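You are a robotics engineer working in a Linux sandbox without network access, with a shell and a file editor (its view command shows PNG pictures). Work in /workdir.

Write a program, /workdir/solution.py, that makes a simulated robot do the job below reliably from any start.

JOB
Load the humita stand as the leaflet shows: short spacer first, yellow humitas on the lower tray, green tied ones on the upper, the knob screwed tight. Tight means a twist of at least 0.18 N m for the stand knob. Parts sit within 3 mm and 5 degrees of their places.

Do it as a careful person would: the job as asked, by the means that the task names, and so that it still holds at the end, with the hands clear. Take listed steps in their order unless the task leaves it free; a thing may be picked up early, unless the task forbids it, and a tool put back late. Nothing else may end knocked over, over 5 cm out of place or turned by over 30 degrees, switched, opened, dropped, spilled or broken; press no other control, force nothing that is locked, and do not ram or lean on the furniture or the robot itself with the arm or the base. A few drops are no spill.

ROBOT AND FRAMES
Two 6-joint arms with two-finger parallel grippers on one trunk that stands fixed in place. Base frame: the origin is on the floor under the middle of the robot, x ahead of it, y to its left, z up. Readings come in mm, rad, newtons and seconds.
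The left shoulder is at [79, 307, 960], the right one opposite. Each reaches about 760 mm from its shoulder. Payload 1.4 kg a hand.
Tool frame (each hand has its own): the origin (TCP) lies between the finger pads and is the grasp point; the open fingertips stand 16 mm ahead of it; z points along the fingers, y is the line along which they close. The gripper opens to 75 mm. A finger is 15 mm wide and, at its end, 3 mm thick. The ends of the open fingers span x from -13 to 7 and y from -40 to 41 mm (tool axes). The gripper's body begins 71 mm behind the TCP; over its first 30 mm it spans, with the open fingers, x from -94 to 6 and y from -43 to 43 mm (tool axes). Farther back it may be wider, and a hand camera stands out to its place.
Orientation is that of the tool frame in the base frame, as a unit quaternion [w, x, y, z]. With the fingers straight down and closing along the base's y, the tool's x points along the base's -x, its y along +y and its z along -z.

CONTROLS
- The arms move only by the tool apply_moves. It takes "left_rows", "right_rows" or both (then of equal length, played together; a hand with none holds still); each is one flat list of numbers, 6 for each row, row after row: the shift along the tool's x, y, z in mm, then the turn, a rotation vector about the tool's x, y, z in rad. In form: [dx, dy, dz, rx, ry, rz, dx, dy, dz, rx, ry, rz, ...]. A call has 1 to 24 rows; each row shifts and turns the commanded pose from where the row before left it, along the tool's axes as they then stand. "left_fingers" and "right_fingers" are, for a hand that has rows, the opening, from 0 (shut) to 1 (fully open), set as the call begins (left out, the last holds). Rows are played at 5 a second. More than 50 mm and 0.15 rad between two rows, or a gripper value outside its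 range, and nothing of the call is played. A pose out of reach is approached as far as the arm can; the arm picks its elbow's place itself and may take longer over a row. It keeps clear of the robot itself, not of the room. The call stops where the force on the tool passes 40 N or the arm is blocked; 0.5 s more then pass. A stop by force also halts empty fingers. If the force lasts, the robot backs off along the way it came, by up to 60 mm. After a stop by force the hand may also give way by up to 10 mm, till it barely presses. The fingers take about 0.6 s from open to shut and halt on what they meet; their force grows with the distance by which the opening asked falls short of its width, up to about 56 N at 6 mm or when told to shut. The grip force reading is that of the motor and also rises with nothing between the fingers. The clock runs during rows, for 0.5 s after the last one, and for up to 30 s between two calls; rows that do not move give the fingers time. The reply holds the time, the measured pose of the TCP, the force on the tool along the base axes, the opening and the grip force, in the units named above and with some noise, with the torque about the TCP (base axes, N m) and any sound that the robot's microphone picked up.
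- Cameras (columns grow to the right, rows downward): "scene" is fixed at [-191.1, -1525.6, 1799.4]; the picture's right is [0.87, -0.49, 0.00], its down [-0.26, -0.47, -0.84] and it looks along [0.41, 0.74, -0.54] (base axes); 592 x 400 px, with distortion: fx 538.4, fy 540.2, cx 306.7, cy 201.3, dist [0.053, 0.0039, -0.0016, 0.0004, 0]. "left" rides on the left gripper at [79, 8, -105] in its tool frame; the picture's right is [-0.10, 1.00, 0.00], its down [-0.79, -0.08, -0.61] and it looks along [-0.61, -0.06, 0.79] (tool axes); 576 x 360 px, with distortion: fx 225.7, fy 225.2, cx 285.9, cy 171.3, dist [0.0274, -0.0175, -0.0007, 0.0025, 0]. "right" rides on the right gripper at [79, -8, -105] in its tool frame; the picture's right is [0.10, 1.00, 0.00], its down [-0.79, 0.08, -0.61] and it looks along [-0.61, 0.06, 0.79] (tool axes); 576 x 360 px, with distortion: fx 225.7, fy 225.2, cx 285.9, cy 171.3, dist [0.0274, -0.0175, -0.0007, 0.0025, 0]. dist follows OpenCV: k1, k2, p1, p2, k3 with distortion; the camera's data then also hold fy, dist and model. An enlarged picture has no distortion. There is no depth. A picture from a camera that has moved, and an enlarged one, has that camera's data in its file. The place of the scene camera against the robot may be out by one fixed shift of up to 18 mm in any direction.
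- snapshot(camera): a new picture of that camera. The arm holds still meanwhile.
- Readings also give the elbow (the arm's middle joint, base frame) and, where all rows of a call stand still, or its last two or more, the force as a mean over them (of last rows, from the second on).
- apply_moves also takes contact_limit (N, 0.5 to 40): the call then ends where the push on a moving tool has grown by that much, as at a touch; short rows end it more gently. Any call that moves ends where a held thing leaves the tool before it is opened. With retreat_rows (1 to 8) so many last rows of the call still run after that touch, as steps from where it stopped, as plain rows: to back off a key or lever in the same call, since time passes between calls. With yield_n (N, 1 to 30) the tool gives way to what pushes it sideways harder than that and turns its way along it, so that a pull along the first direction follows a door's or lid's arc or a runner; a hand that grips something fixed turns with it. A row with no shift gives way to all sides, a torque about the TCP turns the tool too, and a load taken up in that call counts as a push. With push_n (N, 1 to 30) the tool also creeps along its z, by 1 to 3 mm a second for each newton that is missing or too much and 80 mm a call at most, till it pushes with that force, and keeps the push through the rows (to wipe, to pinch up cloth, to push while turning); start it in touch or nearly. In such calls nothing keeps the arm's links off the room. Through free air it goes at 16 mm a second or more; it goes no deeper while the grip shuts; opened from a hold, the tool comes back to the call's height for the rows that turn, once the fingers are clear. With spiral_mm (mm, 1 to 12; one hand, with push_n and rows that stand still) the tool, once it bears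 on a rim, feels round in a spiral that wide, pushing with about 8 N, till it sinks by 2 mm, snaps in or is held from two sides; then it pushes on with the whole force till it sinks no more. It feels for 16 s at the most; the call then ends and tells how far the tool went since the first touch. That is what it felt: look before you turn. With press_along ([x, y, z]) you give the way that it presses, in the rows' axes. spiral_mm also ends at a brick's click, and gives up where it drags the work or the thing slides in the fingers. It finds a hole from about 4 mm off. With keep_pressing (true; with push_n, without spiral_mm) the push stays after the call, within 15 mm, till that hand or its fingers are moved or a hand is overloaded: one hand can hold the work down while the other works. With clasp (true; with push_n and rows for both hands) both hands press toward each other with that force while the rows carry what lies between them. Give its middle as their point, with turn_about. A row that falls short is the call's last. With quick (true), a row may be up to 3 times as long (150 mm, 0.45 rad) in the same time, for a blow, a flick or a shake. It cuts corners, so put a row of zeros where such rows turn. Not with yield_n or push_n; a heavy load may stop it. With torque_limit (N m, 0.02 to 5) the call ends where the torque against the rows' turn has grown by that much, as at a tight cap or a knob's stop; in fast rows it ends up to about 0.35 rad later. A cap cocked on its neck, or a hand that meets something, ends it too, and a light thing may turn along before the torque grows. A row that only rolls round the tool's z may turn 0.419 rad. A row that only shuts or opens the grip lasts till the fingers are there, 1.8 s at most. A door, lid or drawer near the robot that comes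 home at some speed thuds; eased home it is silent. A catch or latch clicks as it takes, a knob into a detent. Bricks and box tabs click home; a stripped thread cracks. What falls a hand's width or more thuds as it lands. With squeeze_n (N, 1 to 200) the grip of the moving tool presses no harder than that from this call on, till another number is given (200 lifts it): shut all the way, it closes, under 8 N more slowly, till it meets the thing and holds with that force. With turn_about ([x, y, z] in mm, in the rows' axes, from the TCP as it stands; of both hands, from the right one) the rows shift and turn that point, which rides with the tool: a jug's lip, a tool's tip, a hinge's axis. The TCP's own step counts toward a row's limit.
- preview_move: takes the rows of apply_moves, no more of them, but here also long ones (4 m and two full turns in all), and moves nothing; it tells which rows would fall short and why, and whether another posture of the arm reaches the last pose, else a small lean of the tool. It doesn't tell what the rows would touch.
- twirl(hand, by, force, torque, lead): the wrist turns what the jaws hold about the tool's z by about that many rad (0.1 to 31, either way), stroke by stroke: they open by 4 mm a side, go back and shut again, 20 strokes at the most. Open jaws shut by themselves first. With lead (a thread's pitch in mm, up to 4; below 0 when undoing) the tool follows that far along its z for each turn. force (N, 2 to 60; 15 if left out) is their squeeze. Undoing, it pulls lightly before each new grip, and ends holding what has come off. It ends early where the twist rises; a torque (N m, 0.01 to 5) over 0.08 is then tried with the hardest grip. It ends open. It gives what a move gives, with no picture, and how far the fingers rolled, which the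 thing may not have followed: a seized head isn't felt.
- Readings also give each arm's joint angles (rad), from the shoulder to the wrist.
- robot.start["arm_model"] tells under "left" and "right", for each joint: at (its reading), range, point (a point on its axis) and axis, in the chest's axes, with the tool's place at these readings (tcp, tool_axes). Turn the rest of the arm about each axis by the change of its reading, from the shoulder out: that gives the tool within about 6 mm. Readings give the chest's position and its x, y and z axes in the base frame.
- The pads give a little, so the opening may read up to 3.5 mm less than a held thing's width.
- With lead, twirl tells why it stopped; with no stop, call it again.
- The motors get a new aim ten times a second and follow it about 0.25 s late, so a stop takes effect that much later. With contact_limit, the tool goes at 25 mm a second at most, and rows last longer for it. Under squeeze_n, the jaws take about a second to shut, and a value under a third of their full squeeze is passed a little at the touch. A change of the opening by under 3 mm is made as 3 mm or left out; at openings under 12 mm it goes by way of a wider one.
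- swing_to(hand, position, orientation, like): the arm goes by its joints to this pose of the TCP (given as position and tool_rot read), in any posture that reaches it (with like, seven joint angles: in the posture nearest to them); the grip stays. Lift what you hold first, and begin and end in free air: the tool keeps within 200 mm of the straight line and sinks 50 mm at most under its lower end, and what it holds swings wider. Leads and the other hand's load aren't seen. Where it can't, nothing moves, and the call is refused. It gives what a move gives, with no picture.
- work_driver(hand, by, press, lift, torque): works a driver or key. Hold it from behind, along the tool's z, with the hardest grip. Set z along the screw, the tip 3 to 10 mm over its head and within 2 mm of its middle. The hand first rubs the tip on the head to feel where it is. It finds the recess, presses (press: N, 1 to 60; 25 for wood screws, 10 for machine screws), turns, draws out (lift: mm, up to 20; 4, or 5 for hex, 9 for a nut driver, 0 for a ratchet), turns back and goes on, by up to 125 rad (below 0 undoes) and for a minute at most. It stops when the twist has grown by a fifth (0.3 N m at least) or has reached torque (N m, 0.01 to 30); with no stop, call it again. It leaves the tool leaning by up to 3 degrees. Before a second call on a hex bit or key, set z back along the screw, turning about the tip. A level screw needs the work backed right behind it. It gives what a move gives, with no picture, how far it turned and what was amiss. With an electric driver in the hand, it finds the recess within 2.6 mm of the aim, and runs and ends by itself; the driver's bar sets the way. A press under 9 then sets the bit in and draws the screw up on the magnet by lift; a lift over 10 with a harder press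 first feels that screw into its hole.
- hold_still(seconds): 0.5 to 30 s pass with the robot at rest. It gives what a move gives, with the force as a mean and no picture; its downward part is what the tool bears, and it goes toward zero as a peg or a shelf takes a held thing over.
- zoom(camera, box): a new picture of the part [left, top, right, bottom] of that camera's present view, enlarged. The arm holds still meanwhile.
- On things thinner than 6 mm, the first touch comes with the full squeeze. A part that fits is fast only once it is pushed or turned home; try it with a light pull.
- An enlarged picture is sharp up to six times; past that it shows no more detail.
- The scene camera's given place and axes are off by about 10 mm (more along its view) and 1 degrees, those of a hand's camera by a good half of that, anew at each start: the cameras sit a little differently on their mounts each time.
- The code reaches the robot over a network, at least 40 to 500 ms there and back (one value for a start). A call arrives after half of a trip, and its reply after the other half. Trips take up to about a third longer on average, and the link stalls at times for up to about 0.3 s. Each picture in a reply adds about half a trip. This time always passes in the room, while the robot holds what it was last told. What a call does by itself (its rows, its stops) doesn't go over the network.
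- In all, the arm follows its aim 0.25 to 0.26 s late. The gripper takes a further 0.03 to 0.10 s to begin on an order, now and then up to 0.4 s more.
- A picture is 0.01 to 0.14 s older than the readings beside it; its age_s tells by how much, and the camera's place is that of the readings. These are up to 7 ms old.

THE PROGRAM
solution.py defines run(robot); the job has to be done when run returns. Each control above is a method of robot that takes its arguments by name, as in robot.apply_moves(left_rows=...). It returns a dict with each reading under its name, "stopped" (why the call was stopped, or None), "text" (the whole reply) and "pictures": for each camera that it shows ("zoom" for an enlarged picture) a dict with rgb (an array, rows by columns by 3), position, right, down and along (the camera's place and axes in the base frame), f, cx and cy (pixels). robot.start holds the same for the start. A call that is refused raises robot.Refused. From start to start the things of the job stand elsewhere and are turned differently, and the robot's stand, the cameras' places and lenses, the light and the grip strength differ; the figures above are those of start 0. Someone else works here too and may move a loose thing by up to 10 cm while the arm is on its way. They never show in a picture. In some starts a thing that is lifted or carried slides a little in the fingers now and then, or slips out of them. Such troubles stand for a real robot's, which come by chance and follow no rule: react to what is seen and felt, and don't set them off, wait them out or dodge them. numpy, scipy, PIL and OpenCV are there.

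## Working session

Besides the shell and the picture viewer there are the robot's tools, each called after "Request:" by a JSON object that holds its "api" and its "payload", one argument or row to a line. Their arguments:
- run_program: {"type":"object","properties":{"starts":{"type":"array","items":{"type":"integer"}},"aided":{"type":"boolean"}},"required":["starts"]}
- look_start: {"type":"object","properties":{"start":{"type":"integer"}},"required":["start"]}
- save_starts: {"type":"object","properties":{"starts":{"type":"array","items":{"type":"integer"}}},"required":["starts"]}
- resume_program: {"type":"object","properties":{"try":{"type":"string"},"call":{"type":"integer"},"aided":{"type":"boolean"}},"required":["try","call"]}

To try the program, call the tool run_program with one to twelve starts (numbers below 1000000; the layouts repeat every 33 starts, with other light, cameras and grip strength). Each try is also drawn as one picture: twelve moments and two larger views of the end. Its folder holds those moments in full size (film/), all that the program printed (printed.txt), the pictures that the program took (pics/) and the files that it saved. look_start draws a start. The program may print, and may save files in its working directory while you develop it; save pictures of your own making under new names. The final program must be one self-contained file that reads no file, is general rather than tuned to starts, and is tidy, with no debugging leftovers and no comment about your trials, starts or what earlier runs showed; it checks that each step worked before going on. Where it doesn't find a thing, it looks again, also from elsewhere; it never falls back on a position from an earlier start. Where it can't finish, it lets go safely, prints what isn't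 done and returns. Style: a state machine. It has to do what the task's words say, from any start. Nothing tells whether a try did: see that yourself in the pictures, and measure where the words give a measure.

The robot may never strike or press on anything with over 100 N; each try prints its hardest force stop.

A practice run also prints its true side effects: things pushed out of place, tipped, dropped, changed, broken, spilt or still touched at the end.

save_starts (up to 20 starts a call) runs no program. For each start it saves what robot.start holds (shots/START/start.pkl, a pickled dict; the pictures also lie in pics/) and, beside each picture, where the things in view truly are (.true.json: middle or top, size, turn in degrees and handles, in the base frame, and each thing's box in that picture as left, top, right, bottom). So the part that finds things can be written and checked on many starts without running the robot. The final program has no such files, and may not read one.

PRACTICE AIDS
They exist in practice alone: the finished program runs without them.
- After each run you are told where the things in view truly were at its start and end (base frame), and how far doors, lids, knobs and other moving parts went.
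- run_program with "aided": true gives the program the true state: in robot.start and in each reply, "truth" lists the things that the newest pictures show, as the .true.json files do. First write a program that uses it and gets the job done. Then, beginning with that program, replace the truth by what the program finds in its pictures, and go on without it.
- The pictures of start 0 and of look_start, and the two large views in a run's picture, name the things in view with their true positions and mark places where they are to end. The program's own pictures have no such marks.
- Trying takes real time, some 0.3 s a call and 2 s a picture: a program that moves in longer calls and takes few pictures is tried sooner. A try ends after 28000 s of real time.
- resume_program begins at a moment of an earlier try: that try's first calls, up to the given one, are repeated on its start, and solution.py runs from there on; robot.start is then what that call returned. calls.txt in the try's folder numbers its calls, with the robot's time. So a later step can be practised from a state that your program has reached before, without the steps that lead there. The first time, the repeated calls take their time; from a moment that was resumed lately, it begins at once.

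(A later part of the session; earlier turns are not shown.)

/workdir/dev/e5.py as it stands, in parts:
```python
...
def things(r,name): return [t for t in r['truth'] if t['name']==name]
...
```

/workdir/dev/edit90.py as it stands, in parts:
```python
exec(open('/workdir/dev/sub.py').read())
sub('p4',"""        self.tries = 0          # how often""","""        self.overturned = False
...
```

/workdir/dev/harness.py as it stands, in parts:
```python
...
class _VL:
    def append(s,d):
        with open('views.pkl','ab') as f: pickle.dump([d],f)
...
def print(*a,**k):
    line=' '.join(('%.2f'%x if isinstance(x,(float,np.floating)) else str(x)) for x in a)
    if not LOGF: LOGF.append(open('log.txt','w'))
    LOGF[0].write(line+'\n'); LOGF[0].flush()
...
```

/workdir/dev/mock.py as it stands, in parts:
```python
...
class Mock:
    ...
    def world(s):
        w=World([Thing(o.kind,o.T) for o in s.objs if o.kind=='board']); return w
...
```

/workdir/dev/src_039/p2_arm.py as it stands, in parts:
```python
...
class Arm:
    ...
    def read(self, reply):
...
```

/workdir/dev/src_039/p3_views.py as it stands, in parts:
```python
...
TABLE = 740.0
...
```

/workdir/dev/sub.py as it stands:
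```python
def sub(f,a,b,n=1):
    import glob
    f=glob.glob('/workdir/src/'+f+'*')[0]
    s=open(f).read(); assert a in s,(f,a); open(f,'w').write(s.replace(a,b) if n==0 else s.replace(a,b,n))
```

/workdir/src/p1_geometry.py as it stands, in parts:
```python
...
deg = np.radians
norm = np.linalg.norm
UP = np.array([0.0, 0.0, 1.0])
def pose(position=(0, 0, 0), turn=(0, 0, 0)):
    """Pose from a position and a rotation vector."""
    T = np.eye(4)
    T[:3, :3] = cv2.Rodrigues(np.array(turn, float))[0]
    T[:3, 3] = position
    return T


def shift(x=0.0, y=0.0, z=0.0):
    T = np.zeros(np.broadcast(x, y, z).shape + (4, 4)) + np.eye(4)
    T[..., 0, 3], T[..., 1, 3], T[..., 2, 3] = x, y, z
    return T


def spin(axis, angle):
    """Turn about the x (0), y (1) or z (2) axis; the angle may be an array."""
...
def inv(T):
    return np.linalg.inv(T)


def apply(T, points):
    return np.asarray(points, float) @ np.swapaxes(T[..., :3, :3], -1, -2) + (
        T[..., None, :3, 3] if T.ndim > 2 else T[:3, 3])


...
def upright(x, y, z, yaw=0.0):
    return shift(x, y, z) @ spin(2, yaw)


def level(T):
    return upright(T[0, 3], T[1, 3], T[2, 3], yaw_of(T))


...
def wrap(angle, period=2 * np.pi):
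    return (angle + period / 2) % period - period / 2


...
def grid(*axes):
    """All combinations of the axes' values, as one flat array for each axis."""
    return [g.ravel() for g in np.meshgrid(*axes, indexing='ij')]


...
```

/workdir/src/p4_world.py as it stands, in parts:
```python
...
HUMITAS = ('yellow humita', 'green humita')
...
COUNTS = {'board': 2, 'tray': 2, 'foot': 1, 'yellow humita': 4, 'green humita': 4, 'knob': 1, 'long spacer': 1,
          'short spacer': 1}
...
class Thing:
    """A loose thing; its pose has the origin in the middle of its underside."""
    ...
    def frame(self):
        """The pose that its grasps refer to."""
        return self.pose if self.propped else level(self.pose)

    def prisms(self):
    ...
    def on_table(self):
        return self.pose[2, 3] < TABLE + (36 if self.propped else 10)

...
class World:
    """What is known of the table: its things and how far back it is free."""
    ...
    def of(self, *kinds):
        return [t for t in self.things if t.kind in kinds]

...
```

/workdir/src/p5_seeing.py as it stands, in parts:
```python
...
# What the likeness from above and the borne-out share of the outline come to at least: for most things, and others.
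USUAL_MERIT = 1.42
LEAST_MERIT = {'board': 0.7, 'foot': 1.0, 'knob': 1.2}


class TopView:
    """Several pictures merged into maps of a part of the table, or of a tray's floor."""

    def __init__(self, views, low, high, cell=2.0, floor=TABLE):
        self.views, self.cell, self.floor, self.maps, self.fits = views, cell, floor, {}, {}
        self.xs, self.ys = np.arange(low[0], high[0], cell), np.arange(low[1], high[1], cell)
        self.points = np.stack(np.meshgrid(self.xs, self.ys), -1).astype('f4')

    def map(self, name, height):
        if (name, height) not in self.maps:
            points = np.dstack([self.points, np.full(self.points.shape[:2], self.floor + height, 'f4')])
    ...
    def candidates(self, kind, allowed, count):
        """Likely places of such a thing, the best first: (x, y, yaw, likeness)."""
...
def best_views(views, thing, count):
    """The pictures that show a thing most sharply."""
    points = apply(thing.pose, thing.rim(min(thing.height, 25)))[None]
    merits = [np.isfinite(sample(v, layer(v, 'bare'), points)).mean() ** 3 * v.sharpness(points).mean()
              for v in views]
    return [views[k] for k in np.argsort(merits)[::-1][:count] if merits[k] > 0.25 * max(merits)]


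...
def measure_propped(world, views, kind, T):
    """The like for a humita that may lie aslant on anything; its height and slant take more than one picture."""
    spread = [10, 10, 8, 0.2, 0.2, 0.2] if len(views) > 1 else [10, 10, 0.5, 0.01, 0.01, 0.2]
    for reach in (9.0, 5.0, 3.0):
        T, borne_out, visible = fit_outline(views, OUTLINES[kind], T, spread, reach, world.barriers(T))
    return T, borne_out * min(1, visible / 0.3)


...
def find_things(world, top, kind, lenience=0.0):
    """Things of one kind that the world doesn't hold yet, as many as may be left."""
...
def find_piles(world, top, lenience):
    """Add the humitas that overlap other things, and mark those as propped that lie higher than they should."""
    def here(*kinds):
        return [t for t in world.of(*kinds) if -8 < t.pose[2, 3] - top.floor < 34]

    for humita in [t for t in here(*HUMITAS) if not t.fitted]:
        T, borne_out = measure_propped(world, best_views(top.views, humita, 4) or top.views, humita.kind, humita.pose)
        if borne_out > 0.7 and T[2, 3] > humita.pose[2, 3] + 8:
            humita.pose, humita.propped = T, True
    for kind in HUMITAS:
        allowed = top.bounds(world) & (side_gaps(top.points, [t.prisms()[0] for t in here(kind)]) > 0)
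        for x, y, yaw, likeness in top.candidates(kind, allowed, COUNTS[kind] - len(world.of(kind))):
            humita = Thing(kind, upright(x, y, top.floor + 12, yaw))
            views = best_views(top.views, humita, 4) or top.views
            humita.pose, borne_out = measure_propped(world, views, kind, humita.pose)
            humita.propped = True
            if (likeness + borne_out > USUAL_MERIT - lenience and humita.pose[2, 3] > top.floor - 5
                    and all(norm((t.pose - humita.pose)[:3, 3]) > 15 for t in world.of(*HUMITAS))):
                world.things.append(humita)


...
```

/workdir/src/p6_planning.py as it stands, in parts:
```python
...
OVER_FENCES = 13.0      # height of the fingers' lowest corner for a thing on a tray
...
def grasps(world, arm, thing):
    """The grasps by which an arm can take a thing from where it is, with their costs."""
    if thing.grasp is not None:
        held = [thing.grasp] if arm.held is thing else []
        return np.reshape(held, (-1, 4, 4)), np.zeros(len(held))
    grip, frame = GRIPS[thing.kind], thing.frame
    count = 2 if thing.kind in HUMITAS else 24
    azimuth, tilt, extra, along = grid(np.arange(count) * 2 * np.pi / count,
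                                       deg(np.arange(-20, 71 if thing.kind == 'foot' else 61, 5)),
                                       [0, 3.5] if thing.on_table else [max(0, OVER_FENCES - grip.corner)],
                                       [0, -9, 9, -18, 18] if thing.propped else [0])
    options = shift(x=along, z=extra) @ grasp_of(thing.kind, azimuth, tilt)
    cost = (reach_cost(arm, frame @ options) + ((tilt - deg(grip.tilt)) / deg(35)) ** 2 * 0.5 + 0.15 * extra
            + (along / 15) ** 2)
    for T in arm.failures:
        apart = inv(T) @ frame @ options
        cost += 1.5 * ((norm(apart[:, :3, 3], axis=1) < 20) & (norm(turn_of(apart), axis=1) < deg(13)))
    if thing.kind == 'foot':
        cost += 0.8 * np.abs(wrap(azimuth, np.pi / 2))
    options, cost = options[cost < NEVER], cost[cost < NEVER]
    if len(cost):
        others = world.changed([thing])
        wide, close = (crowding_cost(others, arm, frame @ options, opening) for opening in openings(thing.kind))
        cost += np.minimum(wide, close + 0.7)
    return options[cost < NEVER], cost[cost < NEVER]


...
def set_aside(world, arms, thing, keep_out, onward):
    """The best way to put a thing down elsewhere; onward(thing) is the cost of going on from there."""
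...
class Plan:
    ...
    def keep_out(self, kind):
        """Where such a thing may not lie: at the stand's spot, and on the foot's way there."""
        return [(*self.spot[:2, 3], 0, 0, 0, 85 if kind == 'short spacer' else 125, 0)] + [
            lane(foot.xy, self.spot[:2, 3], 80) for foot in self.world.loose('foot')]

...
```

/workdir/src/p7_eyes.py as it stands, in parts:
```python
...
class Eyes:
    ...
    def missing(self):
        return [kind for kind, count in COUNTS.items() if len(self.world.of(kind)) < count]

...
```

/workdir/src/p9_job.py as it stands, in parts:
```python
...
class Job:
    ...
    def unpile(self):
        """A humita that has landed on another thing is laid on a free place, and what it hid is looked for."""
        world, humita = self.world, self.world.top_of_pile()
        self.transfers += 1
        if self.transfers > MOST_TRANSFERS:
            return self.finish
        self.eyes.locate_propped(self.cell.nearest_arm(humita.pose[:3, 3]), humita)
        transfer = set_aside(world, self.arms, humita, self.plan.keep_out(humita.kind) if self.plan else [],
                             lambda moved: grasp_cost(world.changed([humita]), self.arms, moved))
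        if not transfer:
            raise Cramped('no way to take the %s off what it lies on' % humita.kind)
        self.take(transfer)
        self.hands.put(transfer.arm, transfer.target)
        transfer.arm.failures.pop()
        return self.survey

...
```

```bash
cd /workdir; cat src/p8*; cat dev/harness.py
```

```text
# ---------------------------------------------------------------- taking and placing things

# Where a part is tried, one place after the other, till the rod's tip enters it.
PROBES = np.vstack([np.zeros(3), ring(3.3, 0, 6), ring(6.2, 0, 12)])
SHOULDER_PROBES = np.vstack([np.zeros(3), ring(2.3, 0, 6)[[0, 2, 4, 1, 3, 5]]])


class Screwing:
    """Keeps track of the knob on its thread: long strokes while it runs free, small steps at the end."""

    TWIST = 0.27        # N m above that of the running knob, at which it is left

    def __init__(self, gap):
        self.way = gap / THREAD_PITCH * 2 * np.pi       # the turn that should bring it down
        self.turned, self.free, self.wary = 0.0, [0.1], False
        self.seated = None      # how far it had turned when it met the hub
        self.tight = False

    def height(self):
        return max(0.0, self.way - self.turned) * THREAD_PITCH / (2 * np.pi)

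    def hopeful(self):
        return self.turned < self.way + 4 * np.pi

    def step(self):
        """How far the knob may go before the twist is read again."""
        if self.seated:
            return deg(4)
        return deg(12) if self.wary else max(deg(12), self.way - deg(130) - self.turned)

    def note(self, step, torque, stopped):
        """Take in a step and the torque at its end."""
        self.turned += step
        twist = torque - np.median(self.free)
        self.wary = bool(stopped)
        if self.seated:
            self.tight = twist > self.TWIST * (0.7 if self.turned > self.seated + deg(70) else 1)
            self.seated = self.seated if twist > 0.04 else None
        elif twist > 0.08:
            self.seated = self.turned
        elif not stopped:
            self.free.append(torque)


class Hands:
    """Everything that is done with the grippers."""

    def __init__(self, cell, eyes):
        self.cell, self.eyes, self.world = cell, eyes, cell.world

    def rise(self, arm, height, speed=70, wait=0):
        arm.glide(self.world.raised(arm, arm.tool, arm.tool[2, 3] + height), speed, wait)

    def approach(self, arm, thing, grasp):
        """Bring the open hand over a thing, and make sure that it is still there."""
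        world, (wide, close) = self.world, openings(thing.kind)
        for _ in range(2):
            self.eyes.locate(arm, thing, wide)
            T = thing.frame @ grasp
            costs = [crowding_cost(world.changed([thing]), arm, T, opening) for opening in (wide, close)]
            hover = world.raised(arm, T, T[2, 3] + thing.height - GRIPS[thing.kind].corner + 14)
            self.cell.hover(arm, hover, wide if costs[0] < costs[1] + 0.7 else close)
            if not thing.on_table and self.eyes.sight_top_tray(arm):
                break
            seen = self.eyes.remeasure(arm, thing, 5.0)
            if seen is not None:
                thing.pose = seen if thing.kind == 'tray' else shift(*(seen - thing.pose)[:2, 3] / 2) @ thing.pose
                break

    def take(self, arm, thing, grasp, squeeze=None):
        """Close the hand on a thing."""
        grip = GRIPS[thing.kind]
        self.approach(arm, thing, grasp)
        frame, opening = thing.frame.copy(), arm.opening
        for T in shift(z=[0, 3, 6]) @ frame @ grasp:
            arm.glide(T, 50, wait=1)
            arm.settle(T, level=1.5, height=1.2, turn=deg(1.5), point=PINCH)
            if arm.miss(T, PINCH) > 5:
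                raise Trouble('the hand does not get to the ' + thing.kind)
            arm.rest(2, opening=0, squeeze_n=squeeze or grip.squeeze)
            if arm.width < grip.width + 5:
                break
            arm.rest(2, opening=max(opening, min(75, arm.width + 6)))
        else:
            raise Trouble('the fingers do not close on the ' + thing.kind)
        across = arm.tool[:3, 1]
        frame[:2, 3] -= across[:2] * apply(inv(arm.tool), frame[:3, 3] + (grip.corner + 8) * UP)[1]
        if thing.kind in HUMITAS + ('foot',):
            frame = frame @ spin(2, wrap(heading(across) - yaw_of(frame), np.pi / 2))
        thing.grasp = inv(frame) @ arm.tool
        arm.held, arm.weight = thing, grip.weight
        arm.check_hold()

    def lift(self, arm):
        """Lift the held thing; a tray is first drawn out from under the stand."""
        for tray in self.world.of('tray'):
            away = np.r_[arm.held.xy - tray.xy, 0]
            if tray.fitted and arm.held.kind == 'tray' and norm(away) < TRAYS_APART - 5:
                arm.glide(shift(z=9) @ arm.tool, 30, wait=1)
                arm.glide(shift(*away * (TRAYS_APART / norm(away) - 1)) @ arm.tool, 50, wait=1)
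        self.rise(arm, 25, 50, wait=2)
        self.eyes.inspect(arm)

    def let_go(self, arm, at, rise):
        """Open the fingers and lift the hand off what it held."""
        arm.rest(2, opening=openings(arm.held.kind)[1] + 2)
        thing = arm.part_with()
        if thing.kind == 'foot':
            self.world.move_stand(at)
        thing.pose, thing.propped = at, False
        self.rise(arm, rise)

    def slide(self, arm, target):
        """Slide the held foot over the table, bearing most of its weight."""
        foot = arm.held
        arm.glide(arm.tool, wait=2)
        for attempt in range(4):
            now = arm.tool @ inv(foot.grasp)
            way = (target - now)[:3, 3] * (1, 1, 0)
            if norm(way) < 3 and abs(wrap(yaw_of(target) - yaw_of(now))) < deg(5):
                break
            arm.push = way / norm(way) * (0.6 + 0.5 * attempt)
            arm.glide(target @ foot.grasp, 45, wait=1)
        self.leave_foot(arm)

    def leave_foot(self, arm):
        arm.weight, arm.push = 0.0, np.zeros(3)
        arm.glide(arm.tool, wait=2)
        at = arm.tool @ inv(arm.held.grasp)
        self.let_go(arm, upright(*at[:2, 3], TABLE, yaw_of(at)), 65)

    def draw_in(self, arm, thing):
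        """Sweep a far thing nearer."""
        self.eyes.locate(arm, thing, 75)
        stroke = best_sweep(self.world, [arm], thing, 2)
        if not stroke:
            raise Trouble('no room to draw the %s nearer' % thing.kind)
        self.cell.hover(arm, self.world.raised(arm, stroke.path[0], stroke.path[0][2, 3] + 45))
        arm.follow(arm.through(shift(z=[25, 10, 0]) @ stroke.path[0]), 40, wait=1)
        arm.settle(stroke.path[0], level=4, height=2, turn=deg(2), point=PINCH, tries=3)
        arm.follow(arm.through(stroke.path), 35, wait=1)
        thing.pose = stroke.target
        arm.follow(arm.through(shift(z=[0, 15, 50]) @ arm.tool @ shift(x=-12, z=-8)), 50)

    def carry(self, arm, target, height):
        """Bring the held thing to some height over a target."""
        T = target @ arm.held.grasp
        self.cell.hover(arm, self.world.raised(arm, T, T[2, 3] + height, 0))
        self.eyes.inspect(arm)

    def set_down(self, arm, target):
        """Lower the held thing to a target on the table beneath it, and let go."""
        thing = arm.held
        T = shift(z=4 if thing.kind in HUMITAS else 1.2) @ target @ thing.grasp
        arm.glide(shift(z=6) @ T, 50, wait=1)
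        arm.glide(T, 30, wait=1)
        arm.settle(T, 3.0, 1.5, point=apply(inv(thing.grasp), (0, 0, 5)))
        if thing.kind == 'tray':
            arm.weight = 0.0
            arm.glide(shift(z=-1.5) @ arm.tool, 20, wait=1)
        self.leave(arm, target[2, 3])

    def leave(self, arm, z):
        """Let the held thing come to rest at a height, and lift the hand clear of it."""
        at, kind = arm.tool @ inv(arm.held.grasp), arm.held.kind
        self.let_go(arm, upright(*at[:2, 3], z, yaw_of(at)), arm.held.height - GRIPS[kind].corner + 14)

    def put(self, arm, target):
        """Put the held thing down on the table."""
        way = (arm.tool @ inv(arm.held.grasp) - target)[:3, 3]
        if norm(way[:2]) > 15 or way[2] > 40:
            self.carry(arm, target, 30)
        self.set_down(arm, target)

    def topple(self, arm, target):
        """Stand the held humita aslant on its end and open wide, so that it falls over between the fingers."""
        self.carry(arm, target, 30)
        arm.glide(target @ arm.held.grasp, 30, wait=1)
        arm.rest(6, opening=75)
        self.world.things.remove(arm.part_with())
        self.rise(arm, 70)

    def lay(self, arm, pocket):
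        """Lay the held humita in a pocket of the top tray, looking at the tray anew after each step down."""
        tray, humita = self.world.top_tray(), arm.held
        self.carry(arm, tray.pose @ pocket, 36)
        centre = apply(inv(humita.grasp), (0, 0, 5))
        ahead = np.sign(humita.grasp[1, 1]) * (1.1 - 1.7 * lean(humita.grasp))      # it lands so far beyond its place

        def aim(height):
            return shift(z=height) @ tray.pose @ pocket @ shift(x=-ahead) @ humita.grasp

        self.eyes.sight_top_tray(arm)
        arm.glide(aim(13), 50, wait=1)
        self.eyes.sight_top_tray(arm)
        arm.settle(aim(13), level=1.3, height=2.5, point=centre, tries=3)
        arm.glide(aim(4), 30, wait=1)
        for _ in range(3):
            arm.settle(aim(4), level=0.9, height=2.0, point=centre, tries=4)
            if not self.eyes.sight_top_tray(arm) or arm.miss(aim(4), centre, axes=2) < 1.0:
                break
        floor = (tray.pose @ pocket)[2, 3]
        if (arm.tool @ inv(humita.grasp))[2, 3] > floor + 12:
            raise Trouble('the %s does not go down into its pocket' % humita.kind)
        self.leave(arm, floor)

    def sink(self, arm, seat, z, slack):
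        """Lower the held part along the rod to a height, pressing lightly if need be. True if it got there."""
        for force in (0.0, 2.0):
            arm.push = -force * UP
            arm.glide(shift(z=z - seat[2, 3]) @ seat @ arm.held.grasp, 25, wait=1)
            arm.push = np.zeros(3)
            if (arm.tool @ inv(arm.held.grasp))[2, 3] < z + slack:
                return True
        return False

    def is_caught(self, arm):
        """Whether the held part stays where it is when the hand, bearing on nothing, draws it to and fro."""
        here, ends = shift(z=1.5) @ arm.tool, []
        for aside in (9, -9):
            arm.glide(here @ shift(y=aside), 30, wait=1)
            ends.append(arm.tool[:3, 3])
        return norm(ends[0] - ends[1]) < 9

    def enters(self, arm, seat):
        """Lower the held part from over the rod. True if the rod's tip has entered it."""
        if arm.held.kind != 'knob':
            return self.sink(arm, seat, TABLE + ROD_TOP - 12, 6.0)
        return (self.sink(arm, seat, TABLE + ROD_TOP - 8.5, 3.0)
                or (arm.tool @ inv(arm.held.grasp))[2, 3] < TABLE + ROD_TOP - 1 and self.is_caught(arm))

    def find_tip(self, arm, seat):
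        """Lower the held part over the rod's tip, feeling round for it. Returns the seat as it was felt."""
        thing = arm.held
        self.carry(arm, over_rod(seat), 6)
        for probe in shift(*PROBES.T) @ seat:
            above = over_rod(probe) @ thing.grasp
            arm.glide(above, 30, wait=1)
            arm.settle(above, level=0.7, height=3, turn=deg(0.7), point=inv(thing.grasp)[:3, 3])
            if self.enters(arm, probe):
                return probe
            arm.glide(above, 30)
        raise Trouble('the %s does not go over the rod' % thing.kind)

    def rub(self, arm, seat, azimuth):
        """Push the held part slowly to and fro across the rod, bearing on it lightly and turning it a little."""
        height, commands = (arm.tool @ inv(arm.held.grasp))[2, 3] - 6, []
        for a, yaw in zip(azimuth + deg([0, 180, 60, 240, 120, 300]), deg([3, -3, 6, -6, 9, 0])):
            q = arm.cal.joints(shift(z=height - seat[2, 3]) @ seat @ spin(2, yaw) @ arm.held.grasp)
            for force in (0.8, 1.8, 2.8, 2.8):
                arm.push = np.array([force * np.cos(a), force * np.sin(a), -0.4])
                commands.append(q + arm.sag(q))
        arm.push = np.zeros(3)
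        arm.send(commands + [q + arm.sag(q)], 1)

    def pass_shoulder(self, arm, seat):
        """Get the held part from the round stud onto the square rod. Returns the seat as it was felt."""
        for k, probe in enumerate(shift(*SHOULDER_PROBES.T) @ seat):
            if k:
                arm.glide(shift(z=TABLE + 137 - seat[2, 3]) @ probe @ arm.held.grasp, 25, wait=1)
            if self.sink(arm, probe, TABLE + 118, 5.0):
                return probe
            self.rub(arm, probe, deg(30) * k)
            if self.sink(arm, probe, TABLE + 118, 5.0):
                return probe
        return None

    def thread(self, arm, seat):
        """Lower the held spacer or tray down the rod."""
        thing = arm.held
        felt = self.pass_shoulder(arm, self.find_tip(arm, seat))
        end = release_pose(thing.kind, shift(z=1.5) @ seat, thing.grasp)[2, 3]
        for z in [z for z in TABLE + np.array([95, 70]) if z > end + 6] + [end] if felt is not None else ():
            felt = shift(*(arm.tool @ inv(thing.grasp) - felt)[:2, 3] / 2) @ felt
            if not self.sink(arm, felt, z, 5.0):
                self.rub(arm, felt, 0.0)
                if not self.sink(arm, felt, z, 7.0):
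                    felt = None
                    break
        if felt is None:
            arm.glide(over_rod(seat) @ thing.grasp, 25)
            raise Trouble('the %s sticks on the rod' % thing.kind)
        self.let_go(arm, seat, TABLE + ROD_TOP + 25 - arm.tool[2, 3])

    def turn_tray(self, arm, tray, grasp, yaw):
        """Take the top tray by its hub, and turn it in its play on the rod to a yaw."""
        self.take(arm, tray, grasp, 15)
        arm.part_with()
        for attempt in range(3):
            seen = self.eyes.sight_top_tray(arm)
            miss, hub = wrap(yaw - yaw_of(tray.pose), np.pi / 2), shift(*tray.pose[:3, 3])
            if attempt and not seen or abs(miss) < deg(0.4):
                break
            T = hub @ spin(2, miss) @ inv(hub) @ arm.tool
            arm.glide(T, 25, wait=1)
            arm.settle(T, level=1.5, height=2.5, turn=deg(0.5), point=PINCH, tries=2)
        arm.rest(3, opening=openings('tray')[1] + 2)
        self.rise(arm, TABLE + ROD_TOP + 25 - arm.tool[2, 3])

    def roll(self, arm, centre, grasp, start, end, speed=200, wait=0, **options):
        """Swing the hand round the knob's axis. Returns why it was stopped, or None."""
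        yaws = np.linspace(start, end, int(abs(end - start) / deg(4)) + 2)[1:]
        return arm.follow(arm.through(centre @ spin(2, yaws) @ grasp), speed, wait, **options)

    def start_knob(self, arm, seat):
        """Set the held knob on the stud, and give it a first turn."""
        first, last = widest_turn(self.world, arm, over_rod(seat), arm.held.grasp)
        last = max(last, first - 4 * KNOB_FACE)
        felt = self.find_tip(arm, seat @ spin(2, first)) @ spin(2, -first)
        arm.push = -2.0 * UP
        self.roll(arm, felt @ shift(z=THREAD_LENGTH), arm.held.grasp, first, last, 150)
        arm.push = np.zeros(3)
        arm.glide(arm.tool, wait=1)
        self.let_go(arm, seat @ shift(z=THREAD_LENGTH), 35)

    def screw(self, arm, centre, grasp, first, stroke, gap):
        """Turn the knob clockwise, stroke by stroke, till it is tight; gap is how high it stands now."""
        wide, screwing = openings('knob')[0], Screwing(gap)
        start = centre @ shift(z=gap) @ spin(2, first) @ grasp
        self.cell.hover(arm, self.world.raised(arm, start, start[2, 3] + 30), wide)
        arm.glide(start, 50, wait=2)
        while screwing.hopeful():
            arm.rest(2, opening=0, squeeze_n=32)
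            if abs(arm.width - GRIPS['knob'].width) > 4:
                raise Trouble('the knob is not between the fingers')
            yaw = first
            while yaw > first - stroke + 0.01 and not screwing.tight:
                step, quick = min(screwing.step(), yaw - first + stroke), screwing.step() > deg(20)
                arm.push = -2.0 * UP * (screwing.turned < 2 * np.pi)
                stopped = self.roll(arm, centre @ shift(z=screwing.height()), grasp, yaw, yaw - step,
                                    *(220, 0) if quick else (120, 2), **({'torque_limit': 0.25} if quick else {}))
                arm.push = np.zeros(3)
                step = wrap(yaw - yaw_of(arm.tool @ inv(grasp))) if stopped else step
                screwing.note(step, arm.moment[2], stopped)
                yaw -= step
            here = centre @ shift(z=screwing.height())
            if screwing.seated:
                self.roll(arm, here, grasp, yaw, yaw + deg(2.5), 100)
            arm.rest(2, opening=wide)
            if screwing.tight:
                break
            self.roll(arm, here, grasp, yaw, first, 250, 1)
        self.rise(arm, 35)
        if not screwing.tight:
            raise Trouble('the knob does not get tight')

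    def withdraw(self, arm, places):
        """Get the hand free. What it holds goes to the first of the places that it gets to, or else straight down."""
        arm.push = np.zeros(3)
        if not arm.held:
            arm.rest(2, opening=min(75, max(arm.opening, arm.width + 12)))
            return self.rise(arm, 50)
        if arm.held.kind == 'foot':
            return self.leave_foot(arm)
        for place in places:
            try:
                return self.put(arm, place)
            except Trouble:
                if not arm.held:
                    raise
        at = arm.tool @ inv(arm.held.grasp)
        z = self.world.support(arm.held.kind, at)[0]
        arm.follow(arm.through(shift(z=np.linspace(0, z + 2 - at[2, 3], 12)) @ arm.tool), 40, wait=2)
        return self.leave(arm, z)


# ======== practice harness
import pickle,time,traceback,io,os,glob,zlib
np.set_printoptions(precision=1,suppress=True,linewidth=200)
NAMES={'steamer stand foot':'foot','steamer tray':'tray','short spacer':'short spacer','long spacer':'long spacer','stand knob':'knob','cheese humita':'yellow humita','sweet humita':'green humita','cheese humita board':'board','sweet humita board':'board'}
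def tilt_of(T):
    return np.arccos(np.clip(T[..., 2, 2], -1, 1))


class Spy:
    def __init__(s,robot): s.r=robot; s.n=0; s.start=robot.start; s.Refused=robot.Refused; s.clock=0; s.truth=None; s.last=None
    def __getattr__(s,name):
        f=getattr(s.r,name)
        def call(**k):
            s.n+=1
            rep=f(**k); s.last=rep
            s.clock=rep.get('clock',s.clock)
            if rep.get('truth'): s.truth=rep['truth']
            odd={a:b for a,b in rep.items() if not a.startswith(('left_','right_','chest','stops so','stopped in')) and 'joints allow' not in a and a not in('clock','text','pictures','truth') and b}
            if odd: print('   [%d %s]'%(s.n,name),odd)
            return rep
        return call
class Pk(pickle.Pickler):
    def persistent_id(s,o):
        if isinstance(o,Spy): return ('robot',)
        if isinstance(o,type) and globals().get(o.__name__) is o and o.__module__==__name__: return ('class',o.__name__)
        if isinstance(o,dict) and 'steel' in o and 'covered' in o: return ('empty',)
        if isinstance(o,dict) and 'text' in o and 'pictures' in o: return ('value',{k:v for k,v in o.items() if k!='pictures'})
        if isinstance(o,np.ndarray) and o.ndim==3 and o.dtype==np.uint8: return ('jpg',cv2.imencode('.jpg',o,[1,97])[1].tobytes())
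class Un(pickle.Unpickler):
    def persistent_load(s,p):
        if p[0]=='jpg': return cv2.imdecode(np.frombuffer(p[1],'u1'),1)
        return s.robot if p[0]=='robot' else globals()[p[1]] if p[0]=='class' else {} if p[0]=='empty' else p[1]
def restore(path,robot=None):
    u=Un(open(path,'rb')); u.robot=robot; return u.load()
def show(t,arrives):
    T=t.target@t.grasp
    print('== %s%s %s tilt %.0f cost %.1f from'%('' if arrives else 'aside ',t.thing.kind,t.arm.side,np.degrees(lean(t.grasp)),t.cost),t.thing.pose[:3,3],'to',t.target[:3,3],'yaw %.0f'%np.degrees(yaw_of(t.target)))
class _VL:
    def append(s,d):
        with open('views.pkl','ab') as f: pickle.dump([d],f)
VLOG=_VL()
LIMIT=7500
_init=View.__init__
def _logged(s,picture,arm=None):
    _init(s,picture,arm)
    if arm:
        import sys
        who=[];f=sys._getframe(1)
        while f and len(who)<5:
            if not f.f_code.co_name.startswith(('<','photograph','run','drive')): who.append(f.f_code.co_name)
            f=f.f_back
        h=arm.held
        VLOG.append(dict(n=arm.robot.n,who=who,jpg=cv2.imencode('.jpg',s.rgb,[1,97])[1].tobytes(),f=s.f,centre=s.centre,given=s.given,side=arm.side,q=s.q,play=s.play,width=s.width,cal=arm.cal.x,colour=arm.table_colour,
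            held=h and (h.kind,h.grasp.copy()),things=[(t.kind,t.pose.copy(),t.fitted) for t in JOB.world.things],truth=arm.robot.truth))
View.__init__=_logged
_print=print
LOGF=[]
def print(*a,**k):
    line=' '.join(('%.2f'%x if isinstance(x,(float,np.floating)) else str(x)) for x in a)
    if not LOGF: LOGF.append(open('log.txt','w'))
    LOGF[0].write(line+'\n'); LOGF[0].flush()
def D(a): return np.degrees(a)
def tline(*keys):
    return ' | '.join('%s %s %g %s'%(t['name'].split()[0][:3]+t['name'].split()[-1][:2],','.join('%g'%c for c in t['centre']),t['yaw'],t.get('tilt') or '') for t in JOB.robot.truth or [] if NAMES.get(t['name']) in keys)
def around(cls,name):
    def deco(f):
        old=getattr(cls,name)
        def new(*a,**k): return f(lambda:old(*a,**k),*a,**k)
        new.__name__=name; setattr(cls,name,new)
    return deco
def dpose(A,B):
    if B is None: return 'NONE'
    X=inv(A)@B; return '%s %s'%(X[:3,3],D(turn_of(X)))
@around(Job,'take')
def _(go,s,t): show(t,s.arrives and t is s.transfer); return go()
@around(Job,'draw_in')
def _(go,s):
    t=s.transfer; print('== sweep',t.thing.kind,t.arm.side,t.thing.xy,'to',t.target[:2,3],len(t.path)); return go()
@around(Job,'take_stock')
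def _(go,s,views):
    try: return go()
    finally: print('  things',' '.join('%s%s(%.0f,%.0f)'%(t.kind[:2],'*'*int(t.fitted)+'^%.0f'%(t.pose[2,3]-TABLE) if t.propped else '*'*int(t.fitted),*t.xy) for t in s.world.things),'missing',s.eyes.missing(),'spot',s.plan and s.plan.spot[:2,3])
@around(Eyes,'calibrate')
def _(go,s):
    r=go(); c=s.calibrator; print('  cal',r,[c.count(a) for a in s.cell.arms],c.sightings and float(np.median(np.abs(c.solve())))); return r
LAST={}
_measure=measure
def measure(*a,**k):
    r=_measure(*a,**k); LAST['bo']=r[1]; return r
_fit=fit_outline
def fit_outline(*a,**k):
    r=_fit(*a,**k); LAST['fit']=r[1:]; return r
_ft=find_tray
def find_tray(*a,**k):
    r=_ft(*a,**k); LAST['n']=r[1]; return r
_me=match_edges
def match_edges(views,T,*a,**k):
    r=_me(views,T,*a,**k); print('  edges',JOB.robot.n,dpose(T,r[0]),float(r[1])); return r
@around(Eyes,'remeasure')
def _(go,s,arm,t,*a):
    r=go(); print('  meas',arm.robot.n,dpose(t.pose,r),LAST['n'] if t.kind=='tray' else float(LAST['bo'])); return r
@around(Eyes,'inspect')
def _(go,s,arm):
    g=arm.held.grasp; LAST.clear(); go(); print('  inhand',arm.robot.n,dpose(inv(g),inv(arm.held.grasp)) if arm.held.grasp is not g else 'NONE',LAST.get('n',''),np.array(LAST.get('fit',[]))*100,'w',arm.width,'tilt',[t.get('tilt') for t in arm.robot.truth or [] if NAMES.get(t['name'])==arm.held.kind and t.get('tilt')])
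@around(Eyes,'sight_top_tray')
def _(go,s,arm):
    t=s.world.top_tray(); T=t.pose; r=go(); print('  tray',arm.robot.n,dpose(T,t.pose if r else None),LAST['n'],'z %.1f tilt %.1f'%(t.pose[2,3]-TABLE,D(tilt_of(t.pose)))); return r
@around(Eyes,'misplacement')
def _(go,s,arm,h,thorough=True):
    r=go(); X=min(inv(s.world.top_tray().pose@POCKETS)@h.pose,key=lambda X:norm(X[:2,3])); print('  POCKET' if thorough else '  pocket',arm.robot.n,h.pose[:2,3].round(),X[:3,3],float(D(wrap(yaw_of(X),np.pi))),'end %.1f'%(45*abs(X[2,0])),'share',float(r)); return r
@around(Arm,'anchor')
def _(go,s):
    T,was,t=s.tool,s.anchored,s.clock; go()
    if was and s.miss(T)>1: print('  anchor moved',s.robot.n,(s.tool-T)[:3,3],'dt',s.clock-t)
@around(Eyes,'knob_gap')
def _(go,s,arm):
    r=go(); print('  knob gap',float(r),LAST.get('fit'),tline('knob','tray','foot')); return r
@around(Arm,'settle')
def _(go,s,T,*a,**k):
    r=go()
    if not r: print('  unsettled',s.robot.n,apply(s.tool,k.get('point',(0,0,0)))-apply(T,k.get('point',(0,0,0))),D(turn_of(s.tool@inv(T))),'q',np.round(s.q,2).tolist(),'lag',s.lag*1000)
    return r
@around(Arm,'send')
def _(go,s,c,*a,**k):
    r=go()
    if r and 'torque' not in r: print('  send stop',s.robot.n,r[:50],'q',np.round(s.q,2).tolist(),'c',np.round(np.reshape(c,(-1,6))[-1:],2).tolist())
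    return r
@around(Hands,'take')
def _(go,s,arm,t,g,*a):
    go(); print('  gripped',arm.robot.n,arm.width,arm.reply[arm.side+'_finger_force'],dpose(inv(g),inv(t.grasp)))
@around(Hands,'sink')
def _(go,s,arm,seat,z,slack):
    r=go(); now=arm.tool@inv(arm.held.grasp); print('  sink',arm.robot.n,r,round(z-TABLE),now[:3,3]-(*seat[:2,3],z),D(turn_of(now@inv(seat)))); return r
@around(Hands,'roll')
def _(go,s,arm,centre,grasp,a,b,*x,**k):
    r=go()
    if b<a and (a-b>deg(13) or arm.moment[2]>0.15 or r): print('  roll',arm.robot.n,round(D(a-b)),(arm.tool@inv(grasp)-centre)[:3,3],'Mz',float(arm.moment[2]),'w',arm.width,r or '')
    return r
@around(Screwing,'note')
def _(go,s,*a):
    go()
    if s.seated: print('  seated %.2f of %.2f now +%.0f free %.2f'%(s.seated/6.283,s.way/6.283,D(s.turned-s.seated),np.median(s.free)),float(a[1]),s.tight)
@around(Hands,'rub')
def _(go,s,arm,seat,a):
    go(); print('  rubbed',((arm.tool@inv(arm.held.grasp))[:3,3]-(*seat[:2,3],TABLE)))
@around(Hands,'let_go')
def _(go,s,arm,at,rise):
    now=arm.tool@inv(arm.held.grasp); t=s.world.top_tray()
    if arm.held.kind in HUMITAS and at[2,3]>TABLE+20: print('  release',dpose(t.pose@JOB.pocket,now))
    go()
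def _traced(name):
    old=getattr(Job,name)
    def new(s):
        try: return old(s)
        except Trouble: raise
        except Exception: print('EXC',traceback.format_exc()[-900:]); raise
    new.__name__=name; setattr(Job,name,new)
for _n in 'calibrate survey draw_in choose aim fetch deliver check tighten review square_tray recover finish turn_over unpile'.split(): _traced(_n)
def resync(job,robot):
    for arm in job.arms:
        try: arm.read(robot.start)
        except Exception as e: pass
        arm.anchored=False
def drive(robot,resume=None,first=None,stop=None):
    global JOB
    t0=time.time()
    spy=Spy(robot)
    if resume:
        d=restore(glob.glob('/workdir/runs/'+resume)[0],spy); JOB=d['job']; spy.n=d['n']; spy.start=d['start']; spy.first=robot.start; upgrade(JOB); state=getattr(JOB,d['state'])
    else:
        JOB=Job(spy); state=JOB.calibrate
    job=JOB
    try:
        if first: state=first(job) 
        while state:
            if state.__name__ not in('aim','fetch','check'): Pk(open('ck_%04d.pkl'%spy.n,'wb')).dump(dict(job=job,n=spy.n,state=state.__name__,start={'pictures':{k:{a:b for a,b in v.items() if a!='rgb'} for k,v in spy.start['pictures'].items()}}))
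            if state.__name__ not in('aim','fetch','deliver','check'): print('#### call %d t=%.0f real %.0f cpu %.0f %s'%(spy.n,spy.clock,time.time()-t0,time.process_time(),state.__name__))
            if stop and stop(job,state) or time.time()-t0>LIMIT: break
            state=job.advance(state) if hasattr(job,'advance') else state()
        Pk(open('end_%04d.pkl'%spy.n,'wb')).dump(dict(job=job,n=spy.n,state='choose',start={'pictures':{k:{a:b for a,b in v.items() if a!='rgb'} for k,v in spy.start['pictures'].items()}}))
    except Exception:
        print(traceback.format_exc()[-900:])
    finally:
        print('#### end call %d t=%.0f real %.0f done %s troubles %d'%(spy.n,spy.clock,time.time()-t0,job.done,job.troubles))
@around(Hands,'turn_tray')
def _(go,s,arm,tray,g,yaw):
    print('== square',arm.side,'tilt %.0f'%D(lean(g)),'miss',float(D(wrap(yaw-yaw_of(tray.pose),np.pi/2))),tline('foot','tray')); go()
def upgrade(job):
    job.__dict__.setdefault('reviewed',False)
    for a in job.arms: a.__dict__.setdefault('failures',[np.eye(4)])
    for t in job.world.things: t.__dict__.setdefault('tries',t.__dict__.get('layings',0))

    job.world.__dict__.setdefault('margin',MARGIN)
    for t in job.world.things: t.__dict__.setdefault('overturned',False); t.__dict__.setdefault('propped',False)
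    job.__dict__.setdefault('surveyed',False)
@around(Hands,'is_caught')
def _(go,s,arm):
    ends=[]; g=arm.glide
    def glide(*a,**k): g(*a,**k); ends.append(arm.tool[:3,3])
    arm.glide=glide
    try: r=go()
    finally: del arm.glide
    print('  caught',arm.robot.n,r,float(norm(ends[0]-ends[1]))); return r
PROBE_SPAN=False
@around(Hands,'enters')
def _(go,s,arm,seat):
    r=go()
    if PROBE_SPAN and arm.held.kind=='knob' and r:
        s.is_caught(arm); s.sink(arm,seat,TABLE+ROD_TOP-8.5,3.0)
    return r

@around(Hands,'topple')
def _(go,s,arm,target):
    print('== topple',arm.side,'lean %.0f'%D(lean(arm.held.grasp)),target[:3,3],'pitch %.0f'%D(tilt_of(target)),'q',np.round(arm.cal.joints(target@arm.held.grasp),2).tolist()); go()
def lenses(robot,run):
    import json
    robot.start.setdefault('pictures',{})
    for s in SIGN: robot.start['pictures'].setdefault(s,json.load(open('/workdir/runs/%s/pics/000_%s.json'%(run,s))))

def ypr(T): return np.degrees(Rotation.from_matrix(T[:3,:3]).as_euler('ZYX'))
@around(Eyes,'locate_propped')
def _(go,s,arm,h):
    T=h.pose; go(); print('  propped',apply(T,(0,0,12.5)),ypr(T),'->',apply(h.pose,(0,0,12.5)),ypr(h.pose),LAST['fit'],tline(h.kind))
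```

```bash
cd /workdir; cat > dev/edit100.py <<'EOF'
exec(open('/workdir/dev/sub.py').read())
sub('p4','''        """The pose that its grasps refer to."""
        return self.pose if self.propped else level(self.pose)
''','''        """The pose that its grasps refer to: level, or aslant as far as a hand can follow it."""
        if not self.propped:
            return level(self.pose)
        roll, middle = np.arctan2(*self.pose[2, 1:3]), shift(z=self.height / 2)
        return self.pose @ middle @ spin(0, np.clip(wrap(roll, np.pi), -0.45, 0.45) - roll) @ inv(middle)
''')
sub('p4','''        return self.pose[2, 3] < TABLE + (36 if self.propped else 10)''','''        return self.pose[2, 3] < TABLE + (36 if self.propped else 10)''')
sub('p6','''    azimuth, tilt, extra, along = grid(np.arange(count) * 2 * np.pi / count,
                                       deg(np.arange(-20, 71 if thing.kind == 'foot' else 61, 5)),
                                       [0, 3.5] if thing.on_table else [max(0, OVER_FENCES - grip.corner)],
                                       [0, -9, 9, -18, 18] if thing.propped else [0])
''','''    heights = [0, 3.5] if thing.on_table else [max(0, OVER_FENCES - grip.corner)]
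    azimuth, tilt, extra, along = grid(np.arange(count) * 2 * np.pi / count,
                                       deg(np.arange(-20, 71 if thing.kind == 'foot' else 61, 5)),
                                       heights + [9] * thing.propped, [0, -9, 9, -18, 18] if thing.propped else [0])
''')
sub('p5','''        for x, y, yaw, likeness in top.candidates(kind, allowed, COUNTS[kind] - len(world.of(kind))):
            humita = Thing(kind, upright(x, y, top.floor + 12, yaw))
            views = best_views(top.views, humita, 4) or top.views
            humita.pose, borne_out = measure_propped(world, views, kind, humita.pose)
            humita.propped = True
            if (likeness + borne_out > USUAL_MERIT - lenience and humita.pose[2, 3] > top.floor - 5
                    and all(norm((t.pose - humita.pose)[:3, 3]) > 15 for t in world.of(*HUMITAS))):
                world.things.append(humita)
''','''        count, fits = COUNTS[kind] - len(world.of(kind)), []
        for x, y, yaw, likeness in top.candidates(kind, allowed, count + 1) if count else ():
            middle = upright(x, y, top.floor + 24, yaw)
            views = best_views(top.views, Thing(kind, middle), 4) or top.views
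            for guess in middle @ SLANTS if likeness + 1 > USUAL_MERIT - lenience else ():
                T, borne_out = measure_propped(world, views, kind, guess)
                if likeness + borne_out > USUAL_MERIT - lenience and T[2, 3] > top.floor - 5:
                    fits.append((borne_out + likeness / 10, T))
        for _, T in sorted(fits, key=lambda fit: -fit[0]):
            if len(world.of(kind)) < COUNTS[kind] and all(
                    norm(apply(T, MIDDLE) - apply(t.pose, MIDDLE)) > (30 if t.propped else 15)
                    for t in world.of(*HUMITAS)):
                world.things.append(Thing(kind, T))
                world.things[-1].propped = True
''')
sub('p5','''USUAL_MERIT = 1.42
''','''USUAL_MERIT = 1.42
''')
sub('p5','''

class TopView:''','''
MIDDLE = 12.5 * UP      # of a humita
# How a humita that has landed on another thing may lie about its middle.
SLANTS = [spin(2, deg(yaw)) @ spin(0, deg(roll)) @ shift(*-MIDDLE) for yaw in (0, 45, 90, 135) for roll in (0, 50, -50)]


class TopView:''')
sub('p9','''        transfer = set_aside(world, self.arms, humita, self.plan.keep_out(humita.kind) if self.plan else [],
''','''        pile = (*humita.xy, 0, 0, 0, 100 * bool(self.eyes.missing()), 0)
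        transfer = set_aside(world, self.arms, humita, [pile] + (self.plan.keep_out(humita.kind) if self.plan else []),
''')
EOF
python dev/edit100.py; sed -n 1,400p src/p2* | grep -n "def check_hold" -A22; cat > dev/b3.py <<'EOF'
exec(open('/workdir/dev/lib.py').read())
A=views('041_start129',lambda d:True)
def show(T): return '%s ypr %s'%((apply(T,(0,0,12.5))-(0,0,740)).round(0),np.degrees(Rotation.from_matrix(T[:3,:3]).as_euler('ZYX')).round(0))
ns=[v.n for v in A if v.who[0]=='overview']
groups=[];
for n in ns:
    if groups and n-groups[-1][-1]<6: groups[-1].append(n)
    else: groups.append([n])
for g in groups:
    lo,hi=g[0],g[-1]
    S=[v for v in A if lo<=v.n<=hi and v.who[0]=='overview']
    later=[v for v in A if v.n>hi and v.who[0]!='overview']
    if not later: continue
    w=World([t for t in later[0].world.things if t.kind not in HUMITAS]); w.corners=np.array([(300,-760),(1000,-760),(1000,760),(300,760.)])
    top=TopView(S,(150,-780),(960,780))
    for k in HUMITAS: w.things+=find_things(w,top,k)
    print(lo,hi,len(S),[len(w.of(k)) for k in HUMITAS])
    if len(w.of(*HUMITAS))<8:
        t0=time.time(); find_piles(w,top,0); print('  %.1f s'%(time.time()-t0))
        for t in w.things:
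            if t.propped: print('   ',t.kind,show(t.pose),'frame',show(t.frame), [ (round(t['centre'][0]),round(t['centre'][1]),round(t['centre'][2]-740),t['yaw'],t.get('tilt')) for v in S for t in v.truth or [] if 'humita' in t['name'] and 'board' not in t['name'] and t.get('tilt')][:1])
EOF
python dev/b3.py; grep -n "####\|==\|Trouble" runs/041_start129/log.txt | cut -c1-150
```

```text
273:    def check_hold(self):
274-        """Raise Trouble if the fingers are no longer as far apart as the held thing is wide."""
275-        if self.held and 'left the tool' in (self.reply['stopped'] or ''):
276-            self.rest(5)
277-        if self.held and self.width < 0.6 * GRIPS[self.held.kind].width:
278-            raise Trouble('the %s is not in the hand' % self.part_with().kind)
279-
280-    def part_with(self):
281-        """Count the hand as empty. Returns what it held."""
282-        thing, self.held, self.weight, self.push = self.held, None, 0.0, np.zeros(3)
283-        thing.grasp = None
284-        return thing
285-
286-
145 168 16 [4, 3]
  1.0 s
    green humita [ 501. -277.   28.] ypr [76. 11. -4.] frame [ 501. -277.   28.] ypr [76. 11. -4.] [(398, 76, 16, 89.0, 15)]
242 265 16 [2, 2]
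  2.1 s
    yellow humita [587. 251.  23.] ypr [-156.    2.   -1.] frame [587. 251.  23.] ypr [-156.    2.   -1.] [(466, -319, 43, -125.0, 5)]
    yellow humita [ 455. -323.   43.] ypr [57. -4. -9.] frame [ 455. -323.   43.] ypr [57. -4. -9.] [(466, -319, 43, -125.0, 5)]
    green humita [ 456. -459.   29.] ypr [-178.    3.  -57.] frame [ 456. -459.   29.] ypr [-178.    3.  -26.] [(466, -319, 43, -125.0, 5)]
297 320 16 [2, 1]
  2.5 s
    yellow humita [586. 251.  23.] ypr [25. -2.  0.] frame [586. 251.  23.] ypr [25. -2.  0.] [(472, -335, 43, -170.0, 5)]
    yellow humita [ 461. -338.   43.] ypr [11.  5. -2.] frame [ 461. -338.   43.] ypr [11.  5. -2.] [(472, -335, 43, -170.0, 5)]
    green humita [ 433. -442.   32.] ypr [151. -27.  29.] frame [ 433. -442.   32.] ypr [151. -27.  26.] [(472, -335, 43, -170.0, 5)]
351 374 16 [3, 2]
  1.8 s
    yellow humita [586. 251.  23.] ypr [24. -2.  1.] frame [586. 251.  23.] ypr [24. -2.  1.] [(398, 76, 16, 89.0, 15)]
    green humita [ 460. -453.   20.] ypr [-177.    6.   22.] frame [ 460. -453.   20.] ypr [-177.    6.   22.] [(398, 76, 16, 89.0, 15)]
    green humita [ 440. -425.   46.] ypr [-175.  -17.  -38.] frame [ 440. -425.   46.] ypr [-175.  -17.  -26.] [(398, 76, 16, 89.0, 15)]
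398 452 36 [4, 2]
  1.3 s
463 517 36 [4, 2]
  1.3 s
    green humita [ 435. -446.   32.] ypr [131. -24. -53.] frame [ 435. -446.   32.] ypr [131. -24. -26.] [(398, 76, 16, 89.0, 15)]
1:#### call 143 t=0 real 0 cpu 1 survey
3:#### call 168 t=458 real 58 cpu 7 unpile
5:== aside green humita right tilt 10 cost 0.2 from [ 498.9 -279.2  757.4] to [ 470. -240.  746.] yaw 0
11:#### call 191 t=504 real 134 cpu 8 survey
12:== aside yellow humita left tilt 20 cost 0.1 from [534.9 420.8 739.6] to [590. 250. 762.] yaw -160
19:== aside green humita right tilt 10 cost 0.0 from [ 425.  -543.2  743.5] to [ 455. -451.  780.] yaw 2
26:== aside yellow humita right tilt 10 cost 0.1 from [409.9 -63.3 739.4] to [ 455. -322.  782.] yaw 55
34:#### call 265 t=611 real 331 cpu 14 unpile
36:== aside yellow humita right tilt 10 cost 0.1 from [ 455.5 -322.5  770.6] to [ 455. -330.  746.] yaw 0
43:#### call 295 t=663 real 425 cpu 15 survey
45:#### call 320 t=690 real 477 cpu 20 unpile
47:== aside yellow humita right tilt 10 cost 0.0 from [ 459.3 -338.4  770.5] to [ 455. -345.  746.] yaw 0
54:#### call 349 t=737 real 572 cpu 21 survey
56:#### call 374 t=764 real 623 cpu 27 unpile
58:== aside yellow humita left tilt 20 cost 0.3 from [586.8 251.9 751.3] to [515. 360. 740.] yaw 15
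64:#### call 396 t=804 real 690 cpu 28 survey
67:#### call 452 t=876 real 821 cpu 44 unpile
69:Trouble: no way to take the green humita off what it lies on
70:#### call 459 t=900 real 857 cpu 44 recover
71:#### call 461 t=903 real 862 cpu 44 survey
74:#### call 517 t=977 real 1000 cpu 60 unpile
76:== aside green humita right tilt 10 cost 2.1 from [ 441.9 -445.1  743. ] to [ 455. -465.  746.] yaw 165
81:Trouble: the green humita is not in the hand
82:#### call 540 t=1029 real 1090 cpu 60 recover
83:#### call 542 t=1032 real 1096 cpu 60 survey
85:#### call 567 t=1061 real 1192 cpu 107 choose
86:#### end call 567 t=1061 real 1192 done False troubles 3
```

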